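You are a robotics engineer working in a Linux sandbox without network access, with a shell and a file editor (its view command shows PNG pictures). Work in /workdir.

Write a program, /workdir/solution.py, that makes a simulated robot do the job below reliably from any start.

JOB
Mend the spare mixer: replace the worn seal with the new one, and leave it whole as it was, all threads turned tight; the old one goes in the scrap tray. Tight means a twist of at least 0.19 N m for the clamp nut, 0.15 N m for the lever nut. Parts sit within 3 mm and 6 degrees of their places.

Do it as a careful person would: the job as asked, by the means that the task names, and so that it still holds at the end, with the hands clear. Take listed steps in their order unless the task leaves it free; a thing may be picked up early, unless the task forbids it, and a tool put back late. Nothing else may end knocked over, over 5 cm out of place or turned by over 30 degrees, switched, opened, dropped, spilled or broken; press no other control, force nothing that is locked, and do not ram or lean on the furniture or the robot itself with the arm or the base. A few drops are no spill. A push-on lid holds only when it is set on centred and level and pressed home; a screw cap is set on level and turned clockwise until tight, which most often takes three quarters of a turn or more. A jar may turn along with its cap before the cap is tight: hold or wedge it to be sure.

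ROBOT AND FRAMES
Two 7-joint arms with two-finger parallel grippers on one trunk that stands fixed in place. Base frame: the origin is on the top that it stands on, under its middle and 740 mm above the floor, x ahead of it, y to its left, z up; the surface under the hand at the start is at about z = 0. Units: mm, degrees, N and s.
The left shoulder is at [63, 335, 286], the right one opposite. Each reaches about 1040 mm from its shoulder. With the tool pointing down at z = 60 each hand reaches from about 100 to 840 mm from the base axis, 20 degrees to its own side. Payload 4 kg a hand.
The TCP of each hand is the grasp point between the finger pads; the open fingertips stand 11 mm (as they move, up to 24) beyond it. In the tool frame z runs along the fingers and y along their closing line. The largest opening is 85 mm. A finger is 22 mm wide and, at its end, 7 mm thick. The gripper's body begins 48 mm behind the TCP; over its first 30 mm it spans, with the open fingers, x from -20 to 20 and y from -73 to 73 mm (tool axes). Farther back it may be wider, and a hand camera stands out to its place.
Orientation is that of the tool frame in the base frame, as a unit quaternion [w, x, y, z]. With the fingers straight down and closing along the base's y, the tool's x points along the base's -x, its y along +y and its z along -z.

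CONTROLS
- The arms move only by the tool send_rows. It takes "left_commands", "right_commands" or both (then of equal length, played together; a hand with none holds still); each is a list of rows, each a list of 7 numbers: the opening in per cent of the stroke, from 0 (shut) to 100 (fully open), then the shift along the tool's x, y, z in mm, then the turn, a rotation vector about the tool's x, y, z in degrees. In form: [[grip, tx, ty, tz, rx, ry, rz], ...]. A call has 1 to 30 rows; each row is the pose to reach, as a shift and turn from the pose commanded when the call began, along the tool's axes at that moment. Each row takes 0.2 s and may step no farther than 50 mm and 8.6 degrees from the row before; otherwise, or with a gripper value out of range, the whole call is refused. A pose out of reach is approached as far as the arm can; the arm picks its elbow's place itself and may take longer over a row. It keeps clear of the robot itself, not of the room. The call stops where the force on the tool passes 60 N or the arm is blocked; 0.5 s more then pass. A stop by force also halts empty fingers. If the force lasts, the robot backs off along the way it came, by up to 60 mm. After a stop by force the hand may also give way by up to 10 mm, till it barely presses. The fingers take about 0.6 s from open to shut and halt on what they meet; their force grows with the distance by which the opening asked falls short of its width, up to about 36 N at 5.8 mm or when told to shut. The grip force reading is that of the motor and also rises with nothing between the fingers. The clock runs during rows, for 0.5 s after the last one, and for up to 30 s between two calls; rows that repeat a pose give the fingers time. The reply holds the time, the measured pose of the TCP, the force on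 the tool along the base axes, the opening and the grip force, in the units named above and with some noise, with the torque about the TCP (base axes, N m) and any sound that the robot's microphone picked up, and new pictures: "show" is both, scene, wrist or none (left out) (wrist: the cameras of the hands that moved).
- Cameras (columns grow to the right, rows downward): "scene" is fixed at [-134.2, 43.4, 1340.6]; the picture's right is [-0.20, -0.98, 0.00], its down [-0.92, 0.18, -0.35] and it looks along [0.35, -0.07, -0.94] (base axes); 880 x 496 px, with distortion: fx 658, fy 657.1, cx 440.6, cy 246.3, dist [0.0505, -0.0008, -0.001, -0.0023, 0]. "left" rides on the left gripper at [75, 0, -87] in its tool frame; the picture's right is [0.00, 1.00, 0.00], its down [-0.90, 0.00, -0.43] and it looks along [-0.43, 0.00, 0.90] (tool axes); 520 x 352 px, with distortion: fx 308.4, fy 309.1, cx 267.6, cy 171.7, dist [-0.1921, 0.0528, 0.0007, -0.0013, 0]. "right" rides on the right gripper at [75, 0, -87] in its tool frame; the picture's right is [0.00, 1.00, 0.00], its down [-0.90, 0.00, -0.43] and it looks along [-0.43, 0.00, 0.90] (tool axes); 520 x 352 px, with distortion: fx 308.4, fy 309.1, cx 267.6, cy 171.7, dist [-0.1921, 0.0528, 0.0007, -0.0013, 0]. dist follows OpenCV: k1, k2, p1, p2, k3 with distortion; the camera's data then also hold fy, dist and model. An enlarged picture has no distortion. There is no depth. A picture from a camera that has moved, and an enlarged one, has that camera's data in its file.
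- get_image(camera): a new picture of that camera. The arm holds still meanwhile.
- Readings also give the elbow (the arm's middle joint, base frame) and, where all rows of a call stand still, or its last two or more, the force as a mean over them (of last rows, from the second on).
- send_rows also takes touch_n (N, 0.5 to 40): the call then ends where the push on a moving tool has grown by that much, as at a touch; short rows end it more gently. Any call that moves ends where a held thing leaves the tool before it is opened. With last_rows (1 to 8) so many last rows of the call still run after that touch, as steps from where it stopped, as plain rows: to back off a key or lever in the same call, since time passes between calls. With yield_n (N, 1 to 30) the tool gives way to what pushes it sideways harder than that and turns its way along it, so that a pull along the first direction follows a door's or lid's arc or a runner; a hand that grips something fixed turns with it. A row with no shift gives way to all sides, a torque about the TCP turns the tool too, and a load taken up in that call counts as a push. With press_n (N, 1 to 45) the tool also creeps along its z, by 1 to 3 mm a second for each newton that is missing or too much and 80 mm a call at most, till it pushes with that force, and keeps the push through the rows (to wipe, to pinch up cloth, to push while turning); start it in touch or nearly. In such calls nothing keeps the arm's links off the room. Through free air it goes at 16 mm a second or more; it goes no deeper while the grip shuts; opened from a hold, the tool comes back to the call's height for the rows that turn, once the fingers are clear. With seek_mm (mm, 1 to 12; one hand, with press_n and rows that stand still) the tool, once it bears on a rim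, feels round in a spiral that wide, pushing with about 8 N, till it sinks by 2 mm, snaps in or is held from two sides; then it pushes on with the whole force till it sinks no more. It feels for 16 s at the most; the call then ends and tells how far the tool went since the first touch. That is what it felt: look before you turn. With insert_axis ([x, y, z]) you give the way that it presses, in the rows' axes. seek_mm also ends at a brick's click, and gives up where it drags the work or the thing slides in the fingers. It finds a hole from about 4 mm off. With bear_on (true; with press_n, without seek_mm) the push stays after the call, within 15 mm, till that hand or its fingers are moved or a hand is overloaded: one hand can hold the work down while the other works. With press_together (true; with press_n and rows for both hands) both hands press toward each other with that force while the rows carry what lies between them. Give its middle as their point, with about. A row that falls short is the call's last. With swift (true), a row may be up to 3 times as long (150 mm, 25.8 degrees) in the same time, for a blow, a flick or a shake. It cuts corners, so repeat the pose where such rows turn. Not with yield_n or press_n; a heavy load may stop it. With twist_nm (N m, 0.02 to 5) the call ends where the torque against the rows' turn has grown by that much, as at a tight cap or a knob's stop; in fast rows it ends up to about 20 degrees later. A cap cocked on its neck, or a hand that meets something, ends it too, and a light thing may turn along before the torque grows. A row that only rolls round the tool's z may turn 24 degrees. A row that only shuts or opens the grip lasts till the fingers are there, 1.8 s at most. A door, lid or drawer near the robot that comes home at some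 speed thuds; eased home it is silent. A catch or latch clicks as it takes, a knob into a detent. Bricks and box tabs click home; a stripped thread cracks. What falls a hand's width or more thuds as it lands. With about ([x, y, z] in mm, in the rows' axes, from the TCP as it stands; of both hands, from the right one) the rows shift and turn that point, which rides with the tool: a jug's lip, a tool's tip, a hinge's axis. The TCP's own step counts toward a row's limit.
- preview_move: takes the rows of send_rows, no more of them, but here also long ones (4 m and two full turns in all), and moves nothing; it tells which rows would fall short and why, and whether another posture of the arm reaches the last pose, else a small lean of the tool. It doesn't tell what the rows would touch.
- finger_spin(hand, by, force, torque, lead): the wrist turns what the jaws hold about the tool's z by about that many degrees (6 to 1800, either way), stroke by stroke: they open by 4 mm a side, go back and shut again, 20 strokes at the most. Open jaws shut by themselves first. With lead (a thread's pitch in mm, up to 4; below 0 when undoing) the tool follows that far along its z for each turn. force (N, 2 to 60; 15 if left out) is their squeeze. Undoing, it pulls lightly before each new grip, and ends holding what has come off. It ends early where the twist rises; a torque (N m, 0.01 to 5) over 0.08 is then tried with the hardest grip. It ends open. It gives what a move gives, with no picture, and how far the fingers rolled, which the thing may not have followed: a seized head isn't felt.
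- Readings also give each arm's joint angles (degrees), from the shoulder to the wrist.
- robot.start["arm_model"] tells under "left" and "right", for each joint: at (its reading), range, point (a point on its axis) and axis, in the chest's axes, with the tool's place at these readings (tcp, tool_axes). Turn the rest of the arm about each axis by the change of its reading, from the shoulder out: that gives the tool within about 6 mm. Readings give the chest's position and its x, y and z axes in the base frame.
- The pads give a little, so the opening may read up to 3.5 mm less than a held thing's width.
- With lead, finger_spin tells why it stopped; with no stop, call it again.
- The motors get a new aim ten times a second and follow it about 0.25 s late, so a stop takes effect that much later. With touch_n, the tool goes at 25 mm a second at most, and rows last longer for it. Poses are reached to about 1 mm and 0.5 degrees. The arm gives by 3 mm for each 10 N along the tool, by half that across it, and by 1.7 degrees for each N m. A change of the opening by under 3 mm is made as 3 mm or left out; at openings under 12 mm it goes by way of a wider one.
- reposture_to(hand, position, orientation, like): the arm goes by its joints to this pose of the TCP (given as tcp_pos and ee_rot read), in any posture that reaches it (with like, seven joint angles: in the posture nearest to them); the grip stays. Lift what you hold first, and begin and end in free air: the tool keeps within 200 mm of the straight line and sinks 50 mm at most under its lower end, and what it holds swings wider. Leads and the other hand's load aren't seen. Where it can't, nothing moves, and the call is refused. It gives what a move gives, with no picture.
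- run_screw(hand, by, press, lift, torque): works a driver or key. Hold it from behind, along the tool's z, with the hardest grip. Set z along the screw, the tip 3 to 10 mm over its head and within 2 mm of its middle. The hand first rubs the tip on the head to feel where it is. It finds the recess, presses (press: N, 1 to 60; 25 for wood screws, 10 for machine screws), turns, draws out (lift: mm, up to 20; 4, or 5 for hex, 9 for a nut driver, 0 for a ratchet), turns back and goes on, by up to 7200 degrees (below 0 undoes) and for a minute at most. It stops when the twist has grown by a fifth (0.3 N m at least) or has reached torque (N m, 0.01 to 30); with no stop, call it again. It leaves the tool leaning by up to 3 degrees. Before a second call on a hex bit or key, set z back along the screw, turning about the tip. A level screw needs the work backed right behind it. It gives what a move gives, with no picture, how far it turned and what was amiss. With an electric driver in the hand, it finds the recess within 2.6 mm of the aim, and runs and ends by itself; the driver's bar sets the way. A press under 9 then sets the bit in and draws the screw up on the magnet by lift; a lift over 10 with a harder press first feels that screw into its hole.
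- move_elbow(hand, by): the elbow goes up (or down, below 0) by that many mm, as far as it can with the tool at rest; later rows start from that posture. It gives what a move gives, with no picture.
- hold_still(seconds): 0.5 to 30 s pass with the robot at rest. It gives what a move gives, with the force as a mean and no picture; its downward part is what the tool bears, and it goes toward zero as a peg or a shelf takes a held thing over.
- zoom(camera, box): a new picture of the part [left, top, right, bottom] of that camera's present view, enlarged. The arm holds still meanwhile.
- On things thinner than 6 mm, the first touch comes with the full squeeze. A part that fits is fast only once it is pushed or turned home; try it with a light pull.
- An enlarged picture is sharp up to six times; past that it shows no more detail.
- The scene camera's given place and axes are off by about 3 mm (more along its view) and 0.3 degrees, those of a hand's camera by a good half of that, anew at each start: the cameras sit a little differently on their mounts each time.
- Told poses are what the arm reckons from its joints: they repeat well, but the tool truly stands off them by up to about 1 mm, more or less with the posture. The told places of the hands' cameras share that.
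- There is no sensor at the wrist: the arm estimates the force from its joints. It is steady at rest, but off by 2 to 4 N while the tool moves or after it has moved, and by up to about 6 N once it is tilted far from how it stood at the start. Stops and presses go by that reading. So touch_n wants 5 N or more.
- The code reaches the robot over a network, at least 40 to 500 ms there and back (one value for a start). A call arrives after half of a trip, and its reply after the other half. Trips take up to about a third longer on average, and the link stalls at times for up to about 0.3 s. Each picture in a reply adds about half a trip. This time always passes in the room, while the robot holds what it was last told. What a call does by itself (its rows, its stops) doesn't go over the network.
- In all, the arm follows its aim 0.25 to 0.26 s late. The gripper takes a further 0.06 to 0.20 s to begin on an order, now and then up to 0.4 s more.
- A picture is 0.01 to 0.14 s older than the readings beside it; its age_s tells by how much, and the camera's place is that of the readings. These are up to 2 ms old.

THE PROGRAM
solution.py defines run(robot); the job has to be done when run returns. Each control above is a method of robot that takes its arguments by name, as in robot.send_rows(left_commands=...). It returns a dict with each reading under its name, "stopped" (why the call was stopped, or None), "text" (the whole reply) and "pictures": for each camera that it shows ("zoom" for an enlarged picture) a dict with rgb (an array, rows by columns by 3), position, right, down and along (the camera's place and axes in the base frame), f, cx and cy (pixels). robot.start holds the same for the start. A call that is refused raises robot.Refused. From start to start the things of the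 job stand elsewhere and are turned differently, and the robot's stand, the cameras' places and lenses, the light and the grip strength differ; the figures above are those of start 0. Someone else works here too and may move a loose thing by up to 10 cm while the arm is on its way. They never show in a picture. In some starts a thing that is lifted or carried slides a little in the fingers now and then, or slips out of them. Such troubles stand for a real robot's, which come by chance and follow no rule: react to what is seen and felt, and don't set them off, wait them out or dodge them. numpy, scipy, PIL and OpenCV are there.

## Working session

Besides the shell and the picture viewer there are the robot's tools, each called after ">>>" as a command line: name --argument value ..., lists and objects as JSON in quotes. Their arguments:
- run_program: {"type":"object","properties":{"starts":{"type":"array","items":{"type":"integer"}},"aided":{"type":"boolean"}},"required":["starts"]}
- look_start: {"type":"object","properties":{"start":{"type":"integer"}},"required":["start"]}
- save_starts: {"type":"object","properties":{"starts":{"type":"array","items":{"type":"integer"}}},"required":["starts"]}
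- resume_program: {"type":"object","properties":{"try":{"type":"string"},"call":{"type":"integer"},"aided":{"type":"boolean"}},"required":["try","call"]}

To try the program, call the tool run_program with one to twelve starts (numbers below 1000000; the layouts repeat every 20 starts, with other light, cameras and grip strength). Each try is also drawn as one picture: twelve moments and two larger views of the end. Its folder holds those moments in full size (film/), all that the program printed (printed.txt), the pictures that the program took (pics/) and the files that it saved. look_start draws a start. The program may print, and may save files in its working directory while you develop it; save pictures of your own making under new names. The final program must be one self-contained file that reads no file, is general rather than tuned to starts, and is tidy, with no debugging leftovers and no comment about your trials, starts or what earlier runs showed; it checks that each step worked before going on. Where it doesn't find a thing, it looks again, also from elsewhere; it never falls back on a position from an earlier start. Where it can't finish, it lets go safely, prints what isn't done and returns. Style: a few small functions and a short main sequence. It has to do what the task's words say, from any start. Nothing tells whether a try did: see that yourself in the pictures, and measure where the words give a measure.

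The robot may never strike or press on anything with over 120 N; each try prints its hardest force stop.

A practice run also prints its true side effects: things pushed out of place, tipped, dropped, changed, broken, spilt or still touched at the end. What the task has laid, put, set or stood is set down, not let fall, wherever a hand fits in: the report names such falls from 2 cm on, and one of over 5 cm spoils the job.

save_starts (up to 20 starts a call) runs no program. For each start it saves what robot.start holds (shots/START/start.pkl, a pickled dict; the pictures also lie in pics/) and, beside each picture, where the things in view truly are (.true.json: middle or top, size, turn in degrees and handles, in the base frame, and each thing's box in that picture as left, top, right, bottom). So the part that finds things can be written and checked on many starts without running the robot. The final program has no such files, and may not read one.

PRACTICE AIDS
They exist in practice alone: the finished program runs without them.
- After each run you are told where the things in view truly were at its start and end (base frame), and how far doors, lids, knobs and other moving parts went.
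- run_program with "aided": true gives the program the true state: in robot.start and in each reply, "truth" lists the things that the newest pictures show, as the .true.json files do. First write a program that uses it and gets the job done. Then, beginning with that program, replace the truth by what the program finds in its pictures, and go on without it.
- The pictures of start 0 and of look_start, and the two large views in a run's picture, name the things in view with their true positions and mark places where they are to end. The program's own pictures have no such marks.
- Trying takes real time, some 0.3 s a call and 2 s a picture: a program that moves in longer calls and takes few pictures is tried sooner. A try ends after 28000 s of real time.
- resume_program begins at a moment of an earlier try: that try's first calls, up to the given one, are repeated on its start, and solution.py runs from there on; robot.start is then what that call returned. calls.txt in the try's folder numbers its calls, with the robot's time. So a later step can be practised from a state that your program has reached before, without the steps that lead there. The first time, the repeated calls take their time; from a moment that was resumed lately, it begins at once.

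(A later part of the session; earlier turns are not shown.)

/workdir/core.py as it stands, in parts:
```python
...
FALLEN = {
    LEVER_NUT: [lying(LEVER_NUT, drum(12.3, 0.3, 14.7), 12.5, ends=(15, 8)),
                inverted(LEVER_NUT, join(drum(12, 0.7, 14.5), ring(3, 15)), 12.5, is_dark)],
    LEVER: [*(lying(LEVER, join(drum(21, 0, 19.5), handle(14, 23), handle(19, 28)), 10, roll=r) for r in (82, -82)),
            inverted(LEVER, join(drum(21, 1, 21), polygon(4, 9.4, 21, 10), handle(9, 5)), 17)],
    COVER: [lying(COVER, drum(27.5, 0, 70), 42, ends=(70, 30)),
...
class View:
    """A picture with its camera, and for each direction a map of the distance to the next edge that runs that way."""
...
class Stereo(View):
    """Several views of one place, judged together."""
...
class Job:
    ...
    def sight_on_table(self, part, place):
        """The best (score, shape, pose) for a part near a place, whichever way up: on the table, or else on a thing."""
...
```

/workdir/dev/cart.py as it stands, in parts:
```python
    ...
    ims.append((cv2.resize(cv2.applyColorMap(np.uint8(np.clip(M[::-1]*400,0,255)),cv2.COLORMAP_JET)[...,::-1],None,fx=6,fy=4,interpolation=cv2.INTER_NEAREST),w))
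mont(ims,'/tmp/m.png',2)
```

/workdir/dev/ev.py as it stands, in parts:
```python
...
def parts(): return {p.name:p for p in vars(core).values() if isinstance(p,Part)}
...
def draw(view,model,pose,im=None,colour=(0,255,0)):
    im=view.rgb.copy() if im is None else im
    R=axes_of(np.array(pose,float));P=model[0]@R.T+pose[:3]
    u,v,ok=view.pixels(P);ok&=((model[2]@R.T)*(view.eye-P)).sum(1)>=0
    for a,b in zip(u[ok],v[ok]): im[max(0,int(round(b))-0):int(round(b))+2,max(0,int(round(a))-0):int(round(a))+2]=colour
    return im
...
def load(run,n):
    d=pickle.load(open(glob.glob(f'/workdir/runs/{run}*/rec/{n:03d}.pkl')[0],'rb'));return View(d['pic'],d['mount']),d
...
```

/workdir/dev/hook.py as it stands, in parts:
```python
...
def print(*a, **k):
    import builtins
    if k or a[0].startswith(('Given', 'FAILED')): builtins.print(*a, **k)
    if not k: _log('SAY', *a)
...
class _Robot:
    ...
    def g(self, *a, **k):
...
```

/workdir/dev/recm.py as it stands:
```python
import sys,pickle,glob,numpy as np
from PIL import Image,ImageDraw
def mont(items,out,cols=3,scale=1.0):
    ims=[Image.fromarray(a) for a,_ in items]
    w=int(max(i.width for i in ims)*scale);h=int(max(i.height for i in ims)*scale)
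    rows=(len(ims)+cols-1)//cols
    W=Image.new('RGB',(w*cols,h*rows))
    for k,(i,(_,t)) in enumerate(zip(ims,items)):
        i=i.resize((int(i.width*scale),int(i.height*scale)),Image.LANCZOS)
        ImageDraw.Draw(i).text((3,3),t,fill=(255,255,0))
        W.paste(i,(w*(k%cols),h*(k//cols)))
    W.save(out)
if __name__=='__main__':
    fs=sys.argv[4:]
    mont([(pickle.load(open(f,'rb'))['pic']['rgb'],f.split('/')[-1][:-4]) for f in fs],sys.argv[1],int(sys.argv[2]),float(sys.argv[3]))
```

```bash
cd /workdir && sed -n 790,1156p core.py
```

```text
    def release(self):
        arm = self.arm
        arm.let_go()
        if not arm.width:
            arm.to(width=arm.reading("opening") + 14).run()

    def reach_down(self, part, pose, heading):
        """Lowers the open fingers round a part, along its axis."""
        arm, axis = self.arm, axes_of(pose)[:, 2]
        above, grip = pose[:3] + (part.height + 30) * axis, pose[:3] + part.grip * axis
        arm.to(above, heading=heading, width=part.width + 14).run()
        arm.lean(*np.degrees(np.arcsin([-axis @ unit(heading + 90), axis @ unit(heading)])))
        arm.to(above, above[2]).run()
        if arm.lower(grip, grip[2]) > grip[2] + 3:
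            self.clutter += [(*(grip + side * (part.width / 2 + 10) * unit(heading + 90))[:2], 5, arm.place[2])
                             for side in (1, -1)]
            raise Trouble(f"the fingers do not get down round the {part.name}")

    def take_off(self, part):
        """Takes a part off the mixer."""
        arm = self.arm
        self.travel(self.axis)
        yaw = self.inspect(part)[3]
        heading = arm.easy(self.axis) - stroke(part) / 2
        if part.flats:
            heading += wrap(yaw + 180 - heading, 360 if part is LEVER else part.flats)
        self.reach_down(part, self.seat(part), heading)
        if part.pitch:
            self.unscrew(part)
        self.stack.pop()
        self.close_on(part, arm.place[2] - part.grip if part.pitch else part.seat, yaw + stroke(part))
        arm.to(z=arm.place[2] + 20, pace=4).run()

    def unscrew(self, part):
        """Undoes a nut stroke by stroke, till a light pull lifts it."""
        arm, start, z = self.arm, self.arm.heading, part.seat + part.grip
        for count in range(1, 20):
            z = min(z + part.pitch * stroke(part) / 360, part.rest + part.grip)
            arm.to(width=0).to(self.axis, z, start + stroke(part)).run()
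            free = count * stroke(part) > 360 * part.turns + 60 or part in self.fallen
            if free and not arm.to(z=z + 8, pace=4).run(touch_n=7):
                return
            arm.to(self.axis, z, width=part.width + 14).to(heading=start).run()
        raise Trouble(f"the {part.name} does not come off")

    def best_way(self, part, pose, obstacles):
        """The heading from which to grip a loose part, and the room that the hand then has."""
        easy, axis = self.arm.easy(pose), axes_of(pose)[:, 2]
        ways = easy + wrap(pose[3] + 180 + np.arange(0, 360, 360 if part is LEVER else part.flats or 15) - easy)
        room = np.array([gaps(hand_round(part), pose[None, :3], way, obstacles)[0] for way in ways])
        slant = np.array([abs(axis @ unit(way + 90)) for way in ways])  # of the line between the fingers
        best = np.argmax(np.minimum(room, 20) - abs(ways - easy) / 15 - 80 * slant)
        return ways[best], room[best]

    def pick(self, part):
        """Picks a loose part up, from the side that leaves the fingers most room."""
        self.use(self.arm_for(self.loose[part]))
        arm, pose = self.arm, self.locate(part)
        heading, room = self.best_way(part, pose, self.obstacles(without=part))
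        self.travel(pose, heading)
        hover = pose[2] + max(part.height + 40, part.grip + 30)
        arm.to(pose, hover if room > 5 else max(hover, TALLEST + 35), width=part.width + 14).run()
        if room <= 5 and arm.lower(pose, hover) > hover + 5:
            raise Trouble(f"the hand does not get near the {part.name}")
        score, seen = self.close_up(part, pose).find(part, pose, [8, 8, 0, 10, 0, 0])[0]
        if score < 0.35:
            raise Trouble(f"the {part.name} is no longer there")
        self.reach_down(part, seen, heading)
        self.close_on(part, *pose[2:4])
        del self.loose[part]
        arm.to(z=pose[2] + 30, pace=10).unlean()

    def set_down(self, part, place, heading):
        """Carries the held part to a place on the table or in the tray and sets it down by touch."""
        arm = self.arm
        self.travel(place, heading)
        arm.to(place, TALLEST + 10).run()
        seen = part.pivot or self.measure_hold(part)
        arm.to(place, TALLEST + 8, heading).run()
        if arm.lower(place, place[2] - 8) > place[2] + 10 and seen:
            self.clutter.append((*place[:2], part.width / 2, arm.place[2]))
            raise Trouble(f"something is in the way of the {part.name}")
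        pose = np.array([*arm.place[:2], place[2], arm.heading + self.held_yaw, 0, 0])
        self.release()
        if not seen:
            raise Trouble(f"the {part.name} was not seen in the fingers")
        self.loose[part] = pose

    def park(self, part):
        """Sets the held part on bare table, in easy reach and with room to work on it."""
        arm, obstacles, choices = self.arm, self.obstacles(), []
        ahead, aside = (self.bare[:, :2] - self.axis).T
        outside = cdist(self.bare, [self.loose[TRAY][:3]])[:, 0] > 70
        places = self.bare[outside & (aside > 60) & (ahead < np.where(aside > 300, 220, 100))]
        reach = cdist(places[:, :2], [arm.shoulder[:2]])[:, 0]
        discs = SWEEP if part.pivot else hand_round(part) + [(-d, 0, radius, 0) for d, radius in footprint(part)]
        for heading in range(-160, 161, 10):
            twist = abs(heading - bearing((places - arm.shoulder).T))
            able = (twist < 100) & (arm.can_swing(places, heading) if part.pivot else abs(reach - 475) < 145)
            if part.pivot:  # a swing across the arm keeps the wrist bent
                twist = 3 * abs(twist - 65)
            gap = gaps(discs, places[able], heading, obstacles)
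            merit = np.minimum(gap, 22) - twist[able] / 10 - cdist(places[able, :2], [self.axis])[:, 0] / 25
            merit += np.minimum(reach[able], 360) / 4
            choices += [(value, place, heading) for value, place in zip(merit[gap > 0], places[able][gap > 0])]
        if not choices:
            raise Trouble(f"there is no room for the {part.name}")
        self.set_down(part, *max(choices, key=lambda choice: choice[0])[1:])

    def scrap(self, part):
        """Lays the held part in the tray and makes sure that it lies there."""
        tray = self.locate(TRAY)
        easy = self.arm.easy(tray)
        self.set_down(part, np.array([*tray[:2], TRAY_FLOOR]), easy + wrap(tray[3] + 90 - easy, 180))
        if apart(self.locate(TRAY), self.locate(part)) > 22:
            raise Trouble(f"the {part.name} is not in the tray")

    def put_on(self, part):
        """Sets the held part onto the mixer, by sight and then by touch, and makes it fast."""
        arm, base, easy = self.arm, self.base, self.arm.easy(self.axis)
        heading = easy + stroke(part) / 2
        if not part.pitch:  # the way round that it was, or else, where that looks the same, half a turn on
            twist = wrap(self.spout - self.held_yaw - easy)
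            heading += twist if abs(twist) < 125 or part is LEVER else wrap(twist, 180)
        self.travel(self.axis - (part.width / 2 + 25) * unit(heading)[:2], heading)
        if not self.measure_hold(part):
            raise Trouble(f"the {part.name} is not seen in the fingers")
        score, aim = self.close_up(base, self.seat(base)).find(base, self.seat(base), [5, 5, 0, 30, 0, 0])[0]
        aim = aim if score > 0.35 else self.axis
        arm.to(aim, self.top + 12, heading, pace=10).run()
        if not self.slide_on(part, aim):
            if part is CARTRIDGE and part in self.fallen:  # its stem tells its turn only to a quarter
                self.held_yaw += 90
            raise Trouble(f"the {part.name} does not go on")
        self.stack.append(part)
        self.screw_on(part) if part.pitch else self.release()
        if part is COVER:
            self.press_home(part)
        if self.inspect(part)[2] > part.seat + 3.5 and part.pitch:
            raise Trouble(f"the {part.name} stands too high")

    def slide_on(self, part, aim):
        """Lowers the held part onto the mixer, feeling round where it catches. Tells whether it is on."""
        arm = self.arm
        arm.snapped = False
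        for reach in (5, 7):
            arm.lower(aim, part.rest - 8, 8)
            if self.is_down(part):
                return True
            arm.seek(reach)
            if self.is_down(part):
                return True
            arm.to(z=arm.place[2] + 4).to(aim).run()
        return False

    def is_down(self, part):
        if self.arm.place[2] > part.rest + 2:
            self.measure_hold(part)
        return self.arm.place[2] < part.rest + 2.5 + 3 * (part is COVER)

    def press_home(self, part):
        """Presses a part into its snap with the fingertips."""
        arm, width = self.arm, 0.55 * part.width
        z = part.seat + part.height + fingertips(width)
        arm.rise(z + 10).to(self.axis).to(width=width).run()
        for force in (30, 42):
            if not arm.snapped:
                arm.to(self.axis, z + 6).run()
                arm.to(z=z - 25, pace=2).run(touch_n=force)
        if not arm.snapped:
            raise Trouble(f"the {part.name} does not snap home")

    def screw_on(self, part):
        """Runs a nut down stroke by stroke and turns it tight."""
        arm, start = self.arm, self.arm.heading
        z = part.rest
        for count in range(int(np.ceil((part.turns + 0.5) * 360 / stroke(part)))):
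            if count:
                self.release()
                arm.unlean().to(self.axis, z + part.grip, start).run()
                self.close_on(part, z, 0)
            z = max(part.seat, z - part.pitch * stroke(part) / 360)
            if arm.to(None, z - 0.5, start - stroke(part), roll=15).run(twist_nm=0.5):
                break
        arm.let_go()
        for _ in range(4):
            arm.reply = self.robot.finger_spin(hand=arm.side, by=180 * part.turns, force=60, lead=part.pitch, torque=part.tight)
            arm.width = arm.reading("opening")
            arm.believe(*arm.measured(), arm.heading)
            if "torque asked" in (arm.reply["stopped"] or ""):
                return
        raise Trouble(f"the {part.name} does not get tight")

    # -------- after a fall

    def recover(self, part):
        """Finds a part that has gone astray and stands it upright."""
        self.fallen.append(part)
        shape, pose = self.search(part, self.arm.place, on_mixer=True)
        for _ in range(5):
            if shape is not part:
                shape, pose = self.search(part, self.erect(part, shape, pose))
        if shape is not part:
            raise Trouble(f"the {part.name} was not stood upright")
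        if pose is None:
            self.stack.append(part)
        else:
            self.loose[part] = pose

    def search(self, part, place, on_mixer=False):
        """The shape and pose of the first sure sighting of a part, or else of the best. In its seat, it has no pose."""
        best = self.sight_on_mixer(part) if on_mixer else (0, None, None)
        for place in filter(self.within_reach, self.hideouts(place)) if best[0] < 0.62 else ():
            with suppress(Trouble):
                best = max(best, self.sight_on_table(part, place), key=lambda sighting: sighting[0])
            if best[0] > 0.62:
                break
        if best[0] < 0.45:
            raise Trouble(f"the {part.name} is nowhere to be seen")
        return best[1:]

    def hideouts(self, place):
        """Where a part may be: near a given place, wherever the table has changed since the start, or on another part."""
        yield place * [1, 1, 0]
        known = self.footprints(TRAY) + [(*self.axis, 30, 185), (*self.stand[:2], 18, 25)]
        known += [(*(self.axis + d * unit(self.spout)[:2]), 12, 180) for d in (35, 50, 65, 80)]
        for lookout in LOOKOUTS:
            self.use(self.left)
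            places = changes(self.views[lookout], self.overlook(lookout), known)
            for place in list(filter(self.within_reach, places))[:3]:
                yield place
                known.append((*place[:2], 20, 12))
        yield from (pose[:3] for pose in (self.stand, *self.loose.values()))

    def within_reach(self, place):
        ahead, aside = place[:2] - self.axis
        near, far = sorted(apart(place, arm.shoulder) for arm in (self.left, self.right))
        return (ahead < (340 if aside > 150 else 180) and aside < 650 and place[0] > 60
                and 150 < near < 720 and (near > 245 or far < 720))

    def from_two_sides(self, part, point, half):
        """Two views of a point, from high enough to pass the missing part wherever it is."""
        views = []
        for swing in (-60, 60):
            self.travel(point, self.arm.easy(point) + swing, over=part.height)
            views.append(self.arm.look(point, half))
        return Stereo(views)

    def sight_on_table(self, part, place):
        """The best (score, shape, pose) for a part near a place, whichever way up: on the table, or else on a thing."""
        self.use(self.arm_for(place))
        reach, best = 65 if part is LEVER else 45, (0, None, None)
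        view = self.from_two_sides(part, place + 15 * UP, reach + 45)
        others = self.footprints(TRAY) + [(*self.axis, 30, np.inf)]
        for z, rise, fallen in ((2, 2.9, FALLEN[part]), (16, 12, FALLEN[part]), (52, 24, [])):
            for shape in (part, *fallen):
                for score, pose in view.find(shape, [*place[:2], z, 0, 0, 0], [reach, reach, rise, 180, 3, 3]):
                    if score > best[0] and all(apart(pose, xy) > 15 or pose[2] > top - 14 for *xy, _, top in others):
                        best = (score, shape, pose * [1, 1, 1, 1, 0, 0])
            if best[0] > 0.7:
                return best
        if best[1] is part:
            score, leaning = view.find(part, best[2], [12, 12, 12, 20, 40, 40], tries=8)[0]
            if score > best[0] + 0.08:
                return score, part, leaning
        return best

    def sight_on_mixer(self, part):
        """The best (score, shape, pose) for a part that has dropped onto the mixer, into its seat or askew."""
        low, high = part.seat - 1, self.stack[-1].seat + self.stack[-1].height + 10
        view = self.from_two_sides(part, np.array([*self.axis, (low + high + part.height) / 2]), 30 + 0.6 * part.height)
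        fit, seated = view.find(part, [*self.axis, part.rest, self.spout, 0, 0], [2, 2, 2, 180, 3, 3])[0]
        score, askew = view.find(part, [*self.axis, (low + high) / 2, 0, 0, 0],
                                 [25, 25, (high - low) / 2, 180, 35, 35], tries=12)[0]
        if fit > score - 0.03 and (part is not LEVER or abs(wrap(seated[3] - self.spout)) < 20):
            return fit, part, None
        return score, part, askew

    def erect(self, part, shape, pose):
        """Brings a fallen part a step nearer to standing upright. Gives the place where it then is."""
        if shape.height > 2 * part.height:
            return self.topple(shape, pose)
        grips = [(shape, pose)] + ([by_the_ends(shape, pose)] if shape.ends else [])
        held, pose = max(grips, key=lambda grip: min(3, self.best_way(*grip, self.obstacles())[1]))
        self.loose[held] = pose
        self.pick(held)
        self.park(held)
        place = self.loose.pop(held)[:3]
        if held is shape:
            self.tip(shape, place, LEANS if abs(self.held_yaw) > 90 else LEANS[::-1])
        return place

    def topple(self, shape, pose):
        """Pushes a flat part that stands on its edge over, onto its foot."""
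        self.use(self.arm_for(pose))
        arm, way, easy = self.arm, unit(pose[3]), self.arm.easy(pose)
        self.travel(pose[:3] + 28 * way, easy + wrap(pose[3] - easy, 180))
        arm.to(pose[:3] + 28 * way, TALLEST + 35, width=0).run()
        arm.lower(None, pose[2] + 0.75 * shape.height + fingertips(0))
        arm.to(pose[:3] - 8 * way, pace=5).run(touch_n=10)
        return pose[:3] - 25 * way

    def tip(self, shape, place, leans):
        """Leans the open hand round a fallen part, grips it and swings it through a quarter turn."""
        arm, (before, after) = self.arm, shape.pivot
        arm.offset = (before - shape.grip) * UP
        arm.lean(0, leans[0]).to(place, before + 1, width=shape.width + 14).run()
        self.close_on(shape, before, 0)
        arm.to(z=65, pace=10).lean(0, leans[1]).to().to(z=after + 5, pace=10).run()
        arm.lower(place, after - 5, 12)
        self.release()

    # -------- the steps

    def move(self, part, deliver):
        """Takes a part from wherever it is and delivers it. After a mishap it begins anew."""
        for _ in range(6):
            try:
                if self.arm.holding:
                    self.park(part)
                if part not in self.stack and part not in self.loose:
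                    self.recover(part)
                self.take_off(part) if part in self.stack else self.pick(part)
                return deliver(part)
            except (Trouble, self.robot.Refused) as trouble:
                print(f"{part.name}: {trouble}")
                self.back_off(part)
        raise Trouble(f"the {part.name} could not be handled")

    def back_off(self, part):
        """Goes straight up, with the part if that is in the fingers and free."""
        arm = self.arm
        arm.halt()
        self.loose = {thing: pose for thing, pose in self.loose.items() if not thing.pivot}
        if part in self.stack or not arm.holding:
            self.release()
        with suppress(Trouble):
            arm.to(z=arm.place[2] + 20, pace=4).rise(self.top + 60).run()

    def withdraw(self):
        """Sets down whatever is still in the fingers, and takes the hand clear."""
        arm = self.arm
        arm.halt()
        with suppress(Trouble, self.robot.Refused):
            if arm.holding:
                self.travel(self.loose[TRAY])
                arm.lower(None, -5)
        with suppress(Trouble, self.robot.Refused):
            self.release()
            arm.rise(320).run()


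def run(robot):
    job = Job(robot)
    upper = [LEVER_NUT, LEVER, COVER, CLAMP_NUT, RING, CARTRIDGE]
    steps = [(part, job.park) for part in upper] + [(WORN_SEAL, job.scrap)]
    steps += [(part, job.put_on) for part in [NEW_SEAL] + upper[::-1]]
    try:
        job.survey()
        while steps:
            job.move(*steps[0])
            del steps[0]
    except (Trouble, robot.Refused) as trouble:
        print(f"Given up: {trouble}.")
        print("Not done:", ", ".join(f"{deliver.__name__} {part.name}" for part, deliver in steps))
    job.withdraw()
```

```bash
cd /workdir && cat dev/mock.py && cat dev/hook.py && cat dev/x_drop.py && cat mk.sh sum.sh dev/say.sh dev/ln.sh dev/ev.py
```

```text
"""smoke test: ideal robot, vision stubbed. python3 mock.py [seed]"""
import sys,os,pickle,runpy,glob,numpy as np
from scipy.spatial.transform import Rotation as R
os.makedirs('/tmp/mock',exist_ok=True);os.chdir('/tmp/mock');os.system('rm -rf log.txt rec state')
G=runpy.run_path('/workdir/solution.py');G=G['run'].__globals__
rng=np.random.default_rng(int(sys.argv[1]) if len(sys.argv)>1 else 0)
start=pickle.load(open(sorted(glob.glob('/workdir/shots/0/start.pkl'))[0],'rb'))
def frames():
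    f=sys._getframe()
    while f: yield f; f=f.f_back
def ctx(name): return next((f for f in frames() if f.f_code.co_name==name),None)
class Refused(Exception): pass
class Robot:
    Refused=Refused
    def __init__(s):
        s.start=start;s.w={'left':85,'right':85};s.t=0
        s.p={h:np.array(start[h+'_tcp_pos'],float) for h in s.w};s.R={h:R.from_quat(np.roll(start[h+'_ee_rot'],-1)) for h in s.w}
    def reply(s,stopped=None,text='',**k):
        r=dict(stopped=stopped,text=text,time_s=round(s.t,1),**k)
        for h in s.w: r.update({h+'_tcp_pos':s.p[h].round(1).tolist(),h+'_ee_rot':np.roll(s.R[h].as_quat(),1).tolist(),h+'_opening':s.w[h],h+'_ft_force':[0,0,0],h+'_moment':[0,0,0],h+'_finger_force':0,h+'_joint angles':[0,20,0,0,0,0,0]})
        return r
    def send_rows(s,left_commands=None,right_commands=None,show=None,**k):
        h='left' if left_commands else 'right';rows=np.array(left_commands or right_commands,float);assert 1<=len(rows)<=30
        last=np.zeros(7)
        for row in rows:
            d=np.linalg.norm(row[1:4]-last[1:4]);a=np.degrees((R.from_rotvec(row[4:],degrees=True)*R.from_rotvec(last[4:],degrees=True).inv()).magnitude())
            assert 0<=row[0]<=100.001 and d<=50 and (a<=8.6 or a<=24 and abs(row[4:6]-last[4:6]).max()<1e-6),(row,last);last=row
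        s.p[h]=s.p[h]+s.R[h].apply(last[1:4]);s.R[h]=s.R[h]*R.from_rotvec(last[4:],degrees=True);s.t+=0.2*len(rows)+0.6
        f=ctx('close_on');s.w[h]=last[0]*0.85 or (f.f_locals['part'].width-1 if f else s.w[h])
        return s.reply(text='heard: snap' if ctx('press_home') else '')
    def reposture_to(s,hand,position,orientation,like):
        s.p[hand]=np.array(position);s.R[hand]=R.from_quat(np.roll(orientation,-1));s.t+=5;return s.reply()
    def finger_spin(s,**k): return s.reply('torque asked')
    def get_image(s,camera): return s.reply(pictures={camera:start['pictures'][camera]})
    def zoom(s,camera,box): return s.reply(pictures={'zoom':start['pictures'][camera]})
def find(self,part,guess,reach,tries=3):
    pose=np.array(guess,float);sc=0.8
    if ctx('survey') and reach[0]>100: pose[:2]={'mixer':(279,-120),'new seal':(215,46),'scrap tray':(349,111)}[part.name]
    if ctx('survey') and part.name=='lever': pose[3]=180
    if ctx('identify'): sc=rng.uniform(0.3,0.9)*(0.5 if part.pivot and not ctx('search') else 1);pose[3]=rng.uniform(-180,180)
    if ctx('identify_on_mixer'): sc=rng.uniform(0.5,0.9);pose[4:]=rng.uniform(-1,1,2)*reach[4]
    if ctx('measure_hold') and reach[5]: pose[4:]=rng.normal(0,[0.2,2])
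    return [(sc,pose)]
G['_find' if '_find' in G else 'x']=find
if '_find' not in G or G['_find'] is not find or 'x' in G: G['View'].find=find
G['_changes' if '_changes' in G else 'changes']=lambda *a:[np.array([rng.uniform(150,400),rng.uniform(-100,300),0])][:rng.integers(0,4)]
sys.path[:0]=['/workdir/dev'];from st import state
j=state('022_start100',1);G['bare_table']=lambda v:(j['bare'],np.array(j['clutter']))
if '_SCALE' in G: G['_S']['rng']=rng
G['run'](Robot())


# ================================================================ dev hook
import zlib as _zl, base64 as _b64, os as _os, pickle as _pk, time as _time, traceback as _tb, sys as _sys
np.set_printoptions(precision=1, suppress=True, linewidth=220)
_LIMIT = 1500; _LOG = open('log.txt', 'a'); _TR = {}; _S = dict(n=0, t=0, pic=None, seen=set(), job=None)
_NAMES = {'lever': 'mixer lever', 'cover': 'chrome cover', 'cartridge': 'mixer cartridge', 'mixer': 'lever nut'}
def _dump(rec, tag=''):
    _os.makedirs('rec', exist_ok=True); _pk.dump(rec, open(f"rec/{tag}{rec['n']:03d}.pkl", 'wb'))
def _log(*a): print(*a, file=_LOG, flush=True)
def _who():
    f = _sys._getframe(2)
    while f and not isinstance(f.f_locals.get('self'), Job): f = f.f_back
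    return f.f_code.co_name if f else '?'
def print(*a, **k):
    import builtins
    if k or a[0].startswith(('Given', 'FAILED')): builtins.print(*a, **k)
    if not k: _log('SAY', *a)
def _true(name):
    t = _TR.get(_NAMES.get(name, name))
    if not t: return None
    c = np.array(t['centre'], float); yaw = t['yaw'] + 270
    if name == 'lever': c[:2] -= 33.5 * unit(yaw)[:2]
    return np.array([c[0], c[1], c[2] - t['size'][2] / 2, yaw, t['tilt']])
def _inject(name, k):
    """_S['drop'] = number of held, free rows still to go before the fingers let go"""
    job = _S['job']
    if name != 'send_rows' or _S.get('drop') is None or not job.arm.holding or len(k) > 2: return False
    if _sys._getframe(4).f_code.co_name in ('close_on', 'unscrew', 'screw_on', 'release', 'tip'): return False
    key = f'{job.arm.side}_commands'; rows = k[key]
    if _S['drop'] >= len(rows): _S['drop'] -= len(rows); return False
    i = _S.pop('drop'); w = (job.arm.reading('opening') + 5) / 0.85
    k[key] = rows[:i] + [[w] + row[1:] for row in rows[i:i + 2]]
    return True
class _Robot:
    def __init__(s, r): s.r = r; s.start = r.start; s.Refused = r.Refused; s.note(r.start)
    def note(s, r):
        for t in r.get('truth') or []:
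            if 'centre' in t: _TR[t['name']] = t
    def __getattr__(s, name):
        def call(**k):
            if _S['t'] > _LIMIT and not _S.get('over'): _S['over'] = True; raise TimeoutError('over the dev time limit')
            fake = _inject(name, k)
            r = getattr(s.r, name)(**k)
            if fake: r = dict(r, stopped='INJECTED: the held thing left the tool')
            _S['n'] += 1; s.note(r); _S['t'] = r.get('time_s', _S['t'])
            h = k.get('hand') or k.get('camera') or ('left' if 'left_commands' in k else 'right')
            extra = [l for l in r['text'].split('\n') if not l.startswith(('left_', 'right_', 'chest', 'time_s', 'stopped in', 'stops so', 'camera', 'picture'))]
            extra = [l for l in extra if l.startswith('heard') or name == 'finger_spin' or 'seek_mm' in k or l[:40] not in _S['seen']]
            _S['seen'].update(l[:40] for l in extra)
            if name in ('get_image', 'zoom'):
                _S['pic'] = dict(n=_S['n'], pic=list(r['pictures'].values())[0], truth=dict(_TR), finds=[], seen=[t['name'] for t in r.get('truth') or []])
                arm = _S['job'].arm; _S['pic'].update(hand=arm.measured(), mount=arm.measured()[1] @ arm.mount * (h != 'scene'), who=_who()); _dump(_S['pic'])
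            elif name != 'preview_move':
                lim = {a: b for a, b in k.items() if a not in ('left_commands', 'right_commands', 'show', 'hand', 'position', 'orientation', 'like')}
                _log(f"[{_S['n']}] t={_S['t']} {_who()} {h[0]} {name if name != 'send_rows' else ''}{lim or ''} p={r[h + '_tcp_pos']} F={r[h + '_ft_force']} Mz={r[h + '_moment'][2]} w={r[h + '_opening']} gf={r[h + '_finger_force']} j={[int(v) for v in r[h + '_joint angles']]} {('STOP ' + r['stopped'][:90]) if r['stopped'] else ''}")
            for l in extra: _log('   >>', l[:300])
            return r
        return call
_find = View.find; _init = View.__init__
def _init2(self, *a): _init(self, *a); self.n = _S['n']
View.__init__ = _init2
def _shape(part): return next((k + 1 for p in FALLEN for k, q in enumerate(FALLEN[p]) if q is part), 0)
def _find2(self, part, guess, reach, tries=3):
    t = _time.time(); fits = _find(self, part, guess, reach, tries); score, pose = fits[0]
    f = _sys._getframe(1)
    while f.f_code.co_name.startswith('<'): f = f.f_back
    who = f.f_code.co_name; rec = _S['pic']; arm = _S['job'].arm; world = pose.copy()
    if who == 'measure_hold':
        p, H = arm.measured(); world[:3] = p + H @ pose[:3]; world[3] += bearing(H[:, 0])
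    tr = _true(part.name); err = ''
    if tr is not None: err = f"err={world[:3] - tr[:3]} {wrap(world[3] - tr[3], part.period) if part.period else 0:.1f} tilt={tr[4]}"
    _log(f"  FIND {rec['n']} {who} {part.name}{'/%d' % _shape(part) if part.pivot else ''} {[round(float(f[0]), 2) for f in fits[:3]]} {pose} {err} {_time.time() - t:.1f}s")
    k = dict(who=who, part=part.name, shape=_shape(part), guess=guess, reach=reach, tries=tries, fits=fits, true=tr, hand=arm.measured(), mount=arm.mount, side=arm.side)
    k.update(dict(views=[v.n for v in self.views]) if isinstance(self, Stereo) else dict(eye=self.eye, axes=self.axes))
    rec['finds'].append(k); _dump(rec)
    return fits
View.find = _find2
_changes = changes
def changes(before, after, known):
    out = _changes(before, after, known); t = _TR.get(_NAMES.get(_S['part'], _S['part']), {})
    _log('  CHANGES', [(int(p[0]), int(p[1])) for p in out if _S['job'].within_reach(p)][:5], 'true', t.get('centre'), 'tilt', t.get('tilt'))
    _dump(dict(n=after.n, before=before.n, known=known, part=_S['part'], true=t), 'c')
    return out
def _parts(): return {p.name: p for p in globals().values() if isinstance(p, Part)}
def _pack(v):
    if isinstance(v, Part): return ('PART', v.name)
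    if isinstance(v, Arm): return ('ARM', v.side)
    if isinstance(v, View): return ('VIEW', dict(rgb=v.rgb, lens=v.lens, axes=v.axes, eye=v.eye, n=v.n, slope=np.zeros(v.slope.shape, bool)))
    if isinstance(v, dict): return ('DICT', [(_pack(a), _pack(b)) for a, b in v.items()])
    if isinstance(v, list): return [_pack(x) for x in v]
    return v
def _unpack(v, job):
    if isinstance(v, tuple) and len(v) == 2 and isinstance(v[0], str):
        if v[0] == 'PART': return _parts()[v[1]]
        if v[0] == 'VIEW':
            view = View.__new__(View); vars(view).update(v[1]); return view
        if v[0] == 'ARM': return getattr(job, v[1])
        if v[0] == 'DICT': return {_unpack(a, job): _unpack(b, job) for a, b in v[1]}
    if isinstance(v, list): return [_unpack(x, job) for x in v]
    return v
def _save(job, key):
    st = dict(key=key, n=_S['n'], t=_S['t'], truth=dict(_TR), job={k: _pack(v) for k, v in vars(job).items() if k not in ('robot', 'left', 'right')}, arms={})
    for a in (job.left, job.right):
        d = {k: _pack(v) for k, v in vars(a).items() if k not in ('robot', 'reply', 'picture')}
        d['reply'] = {k: v for k, v in a.reply.items() if k not in ('pictures', 'truth', 'arm_model')}
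        d['picture'] = dict(a.picture, rgb=np.zeros(a.picture['rgb'].shape, np.uint8)); st['arms'][a.side] = d
    _os.makedirs('state', exist_ok=True); open(f"state/{_S['n']:03d} {key}.pkl", 'wb').write(_zl.compress(_pk.dumps(st)))
def _restore(job, st):
    _S['n'], _S['t'] = st['n'], st['t']; _TR.update(st['truth'])
    for k, v in st['job'].items(): setattr(job, k, _unpack(v, job))
    for side, d in st['arms'].items():
        for k, v in d.items(): setattr(getattr(job, side), k, v if k in ('reply', 'picture') else _unpack(v, job))
def _trace(name):
    f = getattr(Job, name)
    def g(self, *a, **k):
        _S['job'] = self; key = ' '.join([name, *(getattr(x, 'name', getattr(x, '__name__', '')) for x in a)]).strip(); top = not _S.get('depth')
        if top and _S.get('resume'):
            if key != _S['resume']['key']: return
            _restore(self, _S.pop('resume'))
        if top: _save(self, key)
        if name == 'move': _S['part'] = a[0].name
        if name == 'recover': _save(self, key)
        _log('==', key, f"t={_S['t']} call={_S['n']}"); _S['depth'] = _S.get('depth', 0) + 1
        try: r = f(self, *a, **k)
        finally: _S['depth'] -= 1
        if name == 'calibrate': _log('  CAL', self.arm.side, self.axis, self.arm.mount)
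        return r
    g.__name__ = name; setattr(Job, name, g)
for _n in ('survey', 'calibrate', 'move', 'take_off', 'park', 'scrap', 'pick', 'put_on', 'screw_on', 'back_off', 'recover', 'sight_on_table', 'sight_on_mixer', 'erect', 'tip', 'topple'):
    if hasattr(Job, _n): _trace(_n)
_run = run
def run(robot):
    if '_RESUME' in globals():
        _S['resume'] = st = _pk.loads(_zl.decompress(_b64.b64decode(_RESUME))); start = dict(robot.start)
        start.update({'arm_model': {s: {'point': np.zeros((7, 3))} for s in ('left', 'right')}, 'chest position': [0, 0, 0], 'pictures': {'left': None, 'right': None}})
    r = _Robot(robot)
    if '_RESUME' in globals(): r.start = start
    try: _run(r)
    except Exception:
        _log('FAILED', _tb.format_exc()[-900:]); print('FAILED', _tb.format_exc().strip().split('\n')[-1])
        r.get_image(camera='left'); r.get_image(camera='scene')
    _log('END', _S['t'], {n: _true(n) for n in ('lever nut', 'lever', 'cover', 'clamp nut', 'thrust ring', 'cartridge', 'new seal', 'worn seal')})

_CHANCE = {'lever nut': .12, 'lever': .15, 'cover': .25, 'clamp nut': .2, 'thrust ring': .15, 'cartridge': .45, 'worn seal': .35, 'new seal': .35}; _LIMIT = 2000
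_move = Job.move; _close_on = Job.close_on
def _move2(self, part, deliver):
    rng = _S.setdefault('rng', np.random.default_rng(int(self.views[LOOKOUTS[0]].rgb.sum())))
    if _S.get('lost') and deliver.__name__ == 'put_on': return
    _S.pop('drop', None); _S['plan'] = int(rng.integers(3, 20)) if rng.random() < _CHANCE[part.name] * _SCALE else None
    try: return _move(self, part, deliver)
    except Trouble as e:
        if part in self.stack or deliver.__name__ == 'put_on': raise
        _S['lost'] = True; _log('SAY LOST', e)
        if self.arm.holding: self.withdraw()
def _close_on2(self, *a):
    _close_on(self, *a)
    if _S.get('plan') is not None: _S['drop'] = _S.pop('plan'); _log('  PLAN drop after', _S['drop'])
Job.move = _move2; Job.close_on = _close_on2; _SCALE = 1.0
#!/bin/sh
# mk.sh [final | RUNDIR "STEP" [extra.py]]
cd /workdir
if [ "$1" = final ]; then cp core.py solution.py; else cat core.py dev/hook.py > solution.py; fi
if [ -n "$2" ]; then f=$(ls runs/$1/state/*" $2.pkl" | head -1); echo "resume from: $f"; echo "_RESUME = '$(base64 -w0 "$f")'" >> solution.py; fi
if [ -n "$3" ]; then cat $3 >> solution.py; fi
python3 -c "import ast;ast.parse(open('solution.py').read())"
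#!/bin/sh
cd /workdir; date; for d in runs/$1*; do echo $d $(grep "^==" $d/log.txt | tail -1) $(grep "^END" $d/log.txt | cut -c1-10) seeks $(grep -c "seek_mm" $d/log.txt); grep -E "^SAY|^[A-Za-z.]*(Error|Trouble|Refused|Slipped)" $d/log.txt | cut -c1-200; done
#!/bin/sh
# say.sh RUN : one line per mishap, with the step
cd /workdir; for d in runs/$1*; do echo "## $d"; awk '/^== move/{sub(/ t=.*/,"");step=substr($0,9)} /^== (erect|tip|topple)/{print "   " NR ": " substr($0,4,30)} /^SAY|FAILED|Error/{m=substr($0,1,105); if(m!=last){print NR ": [" step "] " m}; last=m}' $d/log.txt | sed 's/SAY [a-z ]*: //' | head -${N:-26}; done
#!/bin/sh
# ln.sh RUN FROM TO
cd /workdir; sed -n "$2,$3p" runs/$1/log.txt | grep -v ">> [0-9.]* times" | sed -e 's/ gf=[-0-9.]*//' -e 's/ Mz=[-0-9.]*//' -e 's/, /,/g' -e 's/   */ /g' -e 's/stopped in row/row/' -e "s/{'touch_n': \([0-9]*\)}/T\1/" -e 's/(.* hand): the force on the tool changed.*/touch/' -e 's/ t=[0-9.]*//' | if [ -z "$J" ]; then sed 's/ j=\[[^]]*\]//'; else cat; fi | cut -c1-${W:-180}
import sys;sys.path[:0]=['/workdir','/workdir/dev']
import core
from core import *
import pickle,glob,time
from recm import mont
np.set_printoptions(precision=1,suppress=True,linewidth=200)
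def parts(): return {p.name:p for p in vars(core).values() if isinstance(p,Part)}
def records(runs,who=None,part=None):
    for f in sorted(sum((glob.glob(f'/workdir/runs/{r}*/rec/*.pkl') for r in runs.split(',')),[])):
        d=pickle.load(open(f,'rb'))
        for k in d.get('finds',[]):
            if 'eye' in k and (who is None or k['who'] in who) and (part is None or k['part'] in part):
                k=dict(k);k['id']=f.split('/')[-3].replace('_start',':')+'/'+f[-7:-4];k['pic']=d['pic'];k['truth']=d['truth']
                v=View(d['pic'],np.zeros(3));v.eye,v.axes=k['eye'],k['axes'];k['view']=v
                t=k['true']
                if t is not None:
                    t=np.r_[t[:4],0,0]
                    if k['who']=='measure_hold':
                        p,H=k['hand'];t[:3]=(t[:3]-p)@H;t[3]=wrap(t[3]-bearing(H[:,0]))
                k['t']=t
                yield k
def draw(view,model,pose,im=None,colour=(0,255,0)):
    im=view.rgb.copy() if im is None else im
    R=axes_of(np.array(pose,float));P=model[0]@R.T+pose[:3]
    u,v,ok=view.pixels(P);ok&=((model[2]@R.T)*(view.eye-P)).sum(1)>=0
    for a,b in zip(u[ok],v[ok]): im[max(0,int(round(b))-0):int(round(b))+2,max(0,int(round(a))-0):int(round(a))+2]=colour
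    return im
def edges(view):
    im=view.rgb.copy();im[view.gaps.min(0)==0]=(0,200,255);return im
def load(run,n):
    d=pickle.load(open(glob.glob(f'/workdir/runs/{run}*/rec/{n:03d}.pkl')[0],'rb'));return View(d['pic'],d['mount']),d
def shape_of(k):
    p=parts()[k['part']];return FALLEN[p][k['shape']-1] if k.get('shape') else p
def shown(run,n,i=-1,m=None):
    v,d=load(run,n);k=d['finds'][i];pose=k['fits'][0][1]
    if k['who']=='measure_hold': v=v.within(*k['hand'])
    return draw(v,shape_of(k).outline,pose,edges(v) if m else None),f"{run[4:]}/{n} {k['who']} {k['part']} {k['fits'][0][0]:.2f}"
```

```bash
cd /workdir && sed -i "s/ctx('identify')/ctx('sight_on_table')/; s/ctx('identify_on_mixer')/ctx('sight_on_mixer')/" dev/mock.py && sed -i "s/\[0,20,0,0,0,0,0\]/[0,20,0,0,0,60,0]/" dev/mock.py && ./mk.sh && cd dev && time python3 mock.py 0 && tail -2 /tmp/mock/log.txt | cut -c1-200; cd .. && ./mk.sh "" "" dev/x_drop.py && cd dev && for s in 1 2 3 4; do python3 mock.py $s; grep -E "^SAY|FAILED|Error" /tmp/mock/log.txt | cut -c1-120 | uniq | head -12; grep ^END /tmp/mock/log.txt | cut -c1-12; done
```

```text
[373] t=600.0 withdraw l  p=[279.0, -120.0, 320.0] F=[0, 0, 0] Mz=0 w=85.0 gf=0 j=[0, 20, 0, 0, 0, 60, 0] 
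END 600.0 {'lever nut': None, 'lever': None, 'cover': None, 'clamp nut': None, 'thrust ring': None, 'cartridge': None, 'new seal': None, 'worn seal': None}
SAY clamp nut: it slipped out of the fingers
END 625.4 {'
SAY lever: it slipped out of the fingers
SAY clamp nut: it slipped out of the fingers
END 639.2 {'
SAY lever nut: it slipped out of the fingers
SAY cartridge: it slipped out of the fingers
SAY cover: it slipped out of the fingers
END 680.0 {'
SAY lever: it slipped out of the fingers
SAY new seal: it slipped out of the fingers
SAY cartridge: it slipped out of the fingers
END 663.8 {'
real	0m10.807s
user	0m10.779s
sys	0m0.256s
```

```bash
cd /workdir/dev && for s in 5 6 7 8 9 10 11 12 13 14; do python3 mock.py $s; grep -E "^SAY|FAILED|Error|^== (erect|topple|tip)" /tmp/mock/log.txt | grep -v "slipped" | cut -c1-100 | sed 's/ t=.*//' | uniq | head -8; grep ^END /tmp/mock/log.txt | cut -c1-12; done
```

```text
END 623.8 {'
END 681.8 {'
END 663.4 {'
END 683.4 {'
END 681.6 {'
END 694.6 {'
END 643.6 {'
END 636.8 {'
END 638.4 {'
END 647.2 {'
```

```bash
cd /workdir/dev && cat > s1.py <<'E'
from ev import *
import sys
cases=[('027_start210',225,'new seal'),('027_start213',86,'lever'),('027_start218',86,'lever'),('027_start215',180,'worn seal'),('027_start216',266,None),('027_start214',201,'cartridge')]
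for run,n,name in cases:
    for m in (n-1,n,n+1,n+2,n+3):
        try: v,d=load(run,m)
        except Exception: continue
        if d['finds']:
            k=d['finds'][0];print(run,m,d['who'],k['part'],k.get('views'),np.array(k['guess']),k['reach'],k['true'])
        else: print(run,m,d['who'])
E
python3 s1.py
```

```text
027_start210 224 from_two_sides
027_start210 226 from_two_sides new seal [224, 226] [ 290. -170.    2.    0.    0.    0.] [45, 45, 2.9, 180, 3, 3] [ 282.  -172.     8.5  203.   155. ]
027_start210 228 locate new seal None [ 280.8 -169.1    4.9   21.2   -0.     0. ] [10, 10, 0, 180, 0, 0] [ 282.  -172.     8.5  203.   155. ]
027_start213 86 from_two_sides lever [84, 86] [460. 205.   2.   0.   0.   0.] [65, 65, 2.9, 180, 3, 3] [495.9 162.7   2.  443.   90. ]
027_start213 88 from_two_sides
027_start218 86 from_two_sides lever [84, 86] [335. 205.   2.   0.   0.   0.] [65, 65, 2.9, 180, 3, 3] [291.1 201.6  -5.  378.  174. ]
027_start218 88 locate lever None [ 355.2  220.9    4.9 -159.2   -0.     0. ] [10, 10, 0, 180, 0, 0] [291.1 201.6  -5.  378.  174. ]
027_start218 89 close_up lever None [ 356.9  222.3    4.9 -159.8    0.     0. ] [5, 5, 0, 20, 0, 0] [291.1 201.6  -5.  378.  174. ]
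027_start215 180 from_two_sides worn seal [178, 180] [470. -15.   2.   0.   0.   0.] [45, 45, 2.9, 180, 3, 3] [425.   -5.   69.5 200.    0. ]
027_start215 182 from_two_sides
027_start216 266 from_two_sides new seal [264, 266] [ 125. -185.    2.    0.    0.    0.] [45, 45, 2.9, 180, 3, 3] [ 125.  -187.    13.5  141.    90. ]
027_start216 268 from_two_sides
027_start214 201 from_two_sides cartridge [199, 201] [400. 100.   2.   0.   0.   0.] [45, 45, 2.9, 180, 3, 3] [388.  131.  -23.5 272.   90. ]
027_start214 203 locate cartridge None [389.9 112.3   3.8  92.   -0.    0. ] [10, 10, 0, 180, 0, 0] [388.  131.  -23.5 272.   90. ]
027_start214 204 close_up cartridge None [390.9 112.9   3.8  93.2   0.    0. ] [5, 5, 0, 20, 0, 0] [388.  131.  -23.5 272.   90. ]
```

```bash
cd /workdir/dev && cat > s2.py <<'E'
from ev import *
import sys
cases=[('027_start210',226,'new seal'),('027_start213',86,'lever'),('027_start218',86,'lever'),('027_start215',180,'worn seal'),('027_start216',266,None),('027_start214',201,'cartridge')]
if len(sys.argv)>1: cases=[cases[int(a)] for a in sys.argv[1:]]
items=[]
class Fake(Job):
    def __init__(s): pass
    def use(s,a): pass
    def arm_for(s,p): pass
    def from_two_sides(s,*a): return s.view
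    def footprints(s,*a): return []
    axis=np.array([-999,0])
for run,n,name in cases:
    v,d=load(run,n);k=d['finds'][0];part=parts()[k['part']]
    vs=[load(run,m)[0] for m in k['views']]
    j=Fake();j.view=Stereo(vs);t=time.time()
    log=[]
    f0=View.find
    def f(self,p,g,r,tries=3):
        o=f0(self,p,g,r,tries);log.append((FALLEN[part].index(p)+1 if p is not part else 0,g[2],round(float(o[0][0]),2),o[0][1].round(0).tolist()));return o
    View.find=f
    sc,shape,pose=j.sight_on_table(part,np.array([*k['guess'][:2],0.]))
    View.find=f0
    print(run,part.name,round(sc,2),FALLEN[part].index(shape)+1 if shape and shape is not part else 0,pose,'true',k['true'],round(time.time()-t,1))
    for l in log: print('    ',l)
    for w in vs: items.append((draw(w,shape.outline,pose) if shape else w.rgb,f'{run[-3:]} {sc:.2f}'))
mont(items,'/tmp/m.png',4,0.75)
E
python3 s2.py
```

```text
027_start210 new seal 0.88 0 [ 280.5 -170.5   11.7   21.1  -10.5   25.1] true [ 282.  -172.     8.5  203.   155. ] 10.7
     (0, 2, 0.54, [281.0, -169.0, 5.0, 21.0, 3.0, 3.0])
     (1, 2, 0.38, [282.0, -170.0, -1.0, 37.0, -3.0, 2.0])
     (0, 16, 0.69, [283.0, -169.0, 11.0, 21.0, -1.0, 3.0])
     (1, 16, 0.34, [283.0, -170.0, 4.0, 37.0, -3.0, 3.0])
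     (0, 52, 0.33, [290.0, -170.0, 28.0, 22.0, -3.0, -3.0])
     (0, np.float64(11.014067384246525), 0.88, [281.0, -171.0, 12.0, 21.0, -10.0, 25.0])
027_start213 lever 0.62 1 [465.4 194.2   3.3  84.4  -0.    0. ] true [495.9 162.7   2.  443.   90. ] 62.3
     (0, 2, 0.34, [464.0, 191.0, 5.0, 3.0, 1.0, 3.0])
     (1, 2, 0.62, [465.0, 194.0, 3.0, 84.0, -3.0, 2.0])
     (2, 2, 0.44, [469.0, 198.0, 4.0, -77.0, -2.0, -3.0])
     (3, 2, 0.38, [467.0, 191.0, -1.0, 4.0, 3.0, 3.0])
     (0, 16, 0.34, [464.0, 191.0, 5.0, 3.0, 1.0, 3.0])
     (1, 16, 0.62, [468.0, 194.0, 4.0, 83.0, -3.0, -3.0])
     (2, 16, 0.44, [468.0, 198.0, 5.0, -77.0, -2.0, -1.0])
     (3, 16, 0.36, [466.0, 194.0, 10.0, 2.0, 3.0, 1.0])
     (0, 52, 0.29, [469.0, 182.0, 31.0, 7.0, -2.0, -1.0])
027_start218 lever 0.67 3 [ 357.5  222.1    5.6 -162.9    0.    -0. ] true [291.1 201.6  -5.  378.  174. ] 62.6
     (0, 2, 0.6, [355.0, 221.0, 5.0, -159.0, -2.0, 3.0])
     (1, 2, 0.4, [357.0, 213.0, 5.0, -82.0, 0.0, -0.0])
     (2, 2, 0.36, [355.0, 222.0, 3.0, 116.0, -1.0, 2.0])
     (3, 2, 0.67, [357.0, 222.0, 5.0, -163.0, 2.0, -3.0])
     (0, 16, 0.65, [355.0, 220.0, 8.0, -160.0, -3.0, 3.0])
     (1, 16, 0.4, [357.0, 213.0, 5.0, -82.0, 0.0, -0.0])
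     (2, 16, 0.35, [356.0, 222.0, 5.0, 115.0, -1.0, -1.0])
     (3, 16, 0.67, [357.0, 222.0, 6.0, -163.0, 2.0, -3.0])
     (0, 52, 0.36, [359.0, 225.0, 28.0, -165.0, 2.0, -1.0])
027_start215 worn seal 0.83 0 [423.7  -5.9  71.9  19.7  -0.3  -0.6] true [425.   -5.   69.5 200.    0. ] 21.1
     (0, 2, 0.18, [425.0, 16.0, 1.0, 70.0, 3.0, -1.0])
     (1, 2, 0.29, [425.0, 11.0, 3.0, -8.0, 2.0, -2.0])
     (0, 16, 0.22, [425.0, 4.0, 28.0, -93.0, 3.0, -3.0])
     (1, 16, 0.34, [425.0, 6.0, 26.0, 147.0, -3.0, -3.0])
     (0, 52, 0.69, [425.0, -6.0, 73.0, 18.0, 0.0, -3.0])
     (0, np.float64(73.08259739634389), 0.83, [424.0, -6.0, 72.0, 20.0, -0.0, -1.0])
027_start216 new seal 0.78 1 [ 125.2 -186.5    1.4  -39.    -0.     0. ] true [ 125.  -187.    13.5  141.    90. ] 1.4
     (0, 2, 0.2, [129.0, -186.0, 1.0, -34.0, -1.0, -1.0])
     (1, 2, 0.78, [125.0, -187.0, 1.0, -39.0, -0.0, 0.0])
027_start214 cartridge 0.68 1 [390.7 114.1   4.1  92.    0.   -0. ] true [388.  131.  -23.5 272.   90. ] 38.4
     (0, 2, 0.23, [429.0, 55.0, -1.0, -11.0, 2.0, -2.0])
     (1, 2, 0.68, [391.0, 114.0, 4.0, 92.0, 1.0, -2.0])
     (0, 16, 0.2, [400.0, 109.0, 20.0, -2.0, 0.0, 1.0])
     (1, 16, 0.68, [391.0, 114.0, 4.0, 92.0, 1.0, -2.0])
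     (0, 52, 0.19, [414.0, 122.0, 72.0, -2.0, -1.0, 3.0])
```

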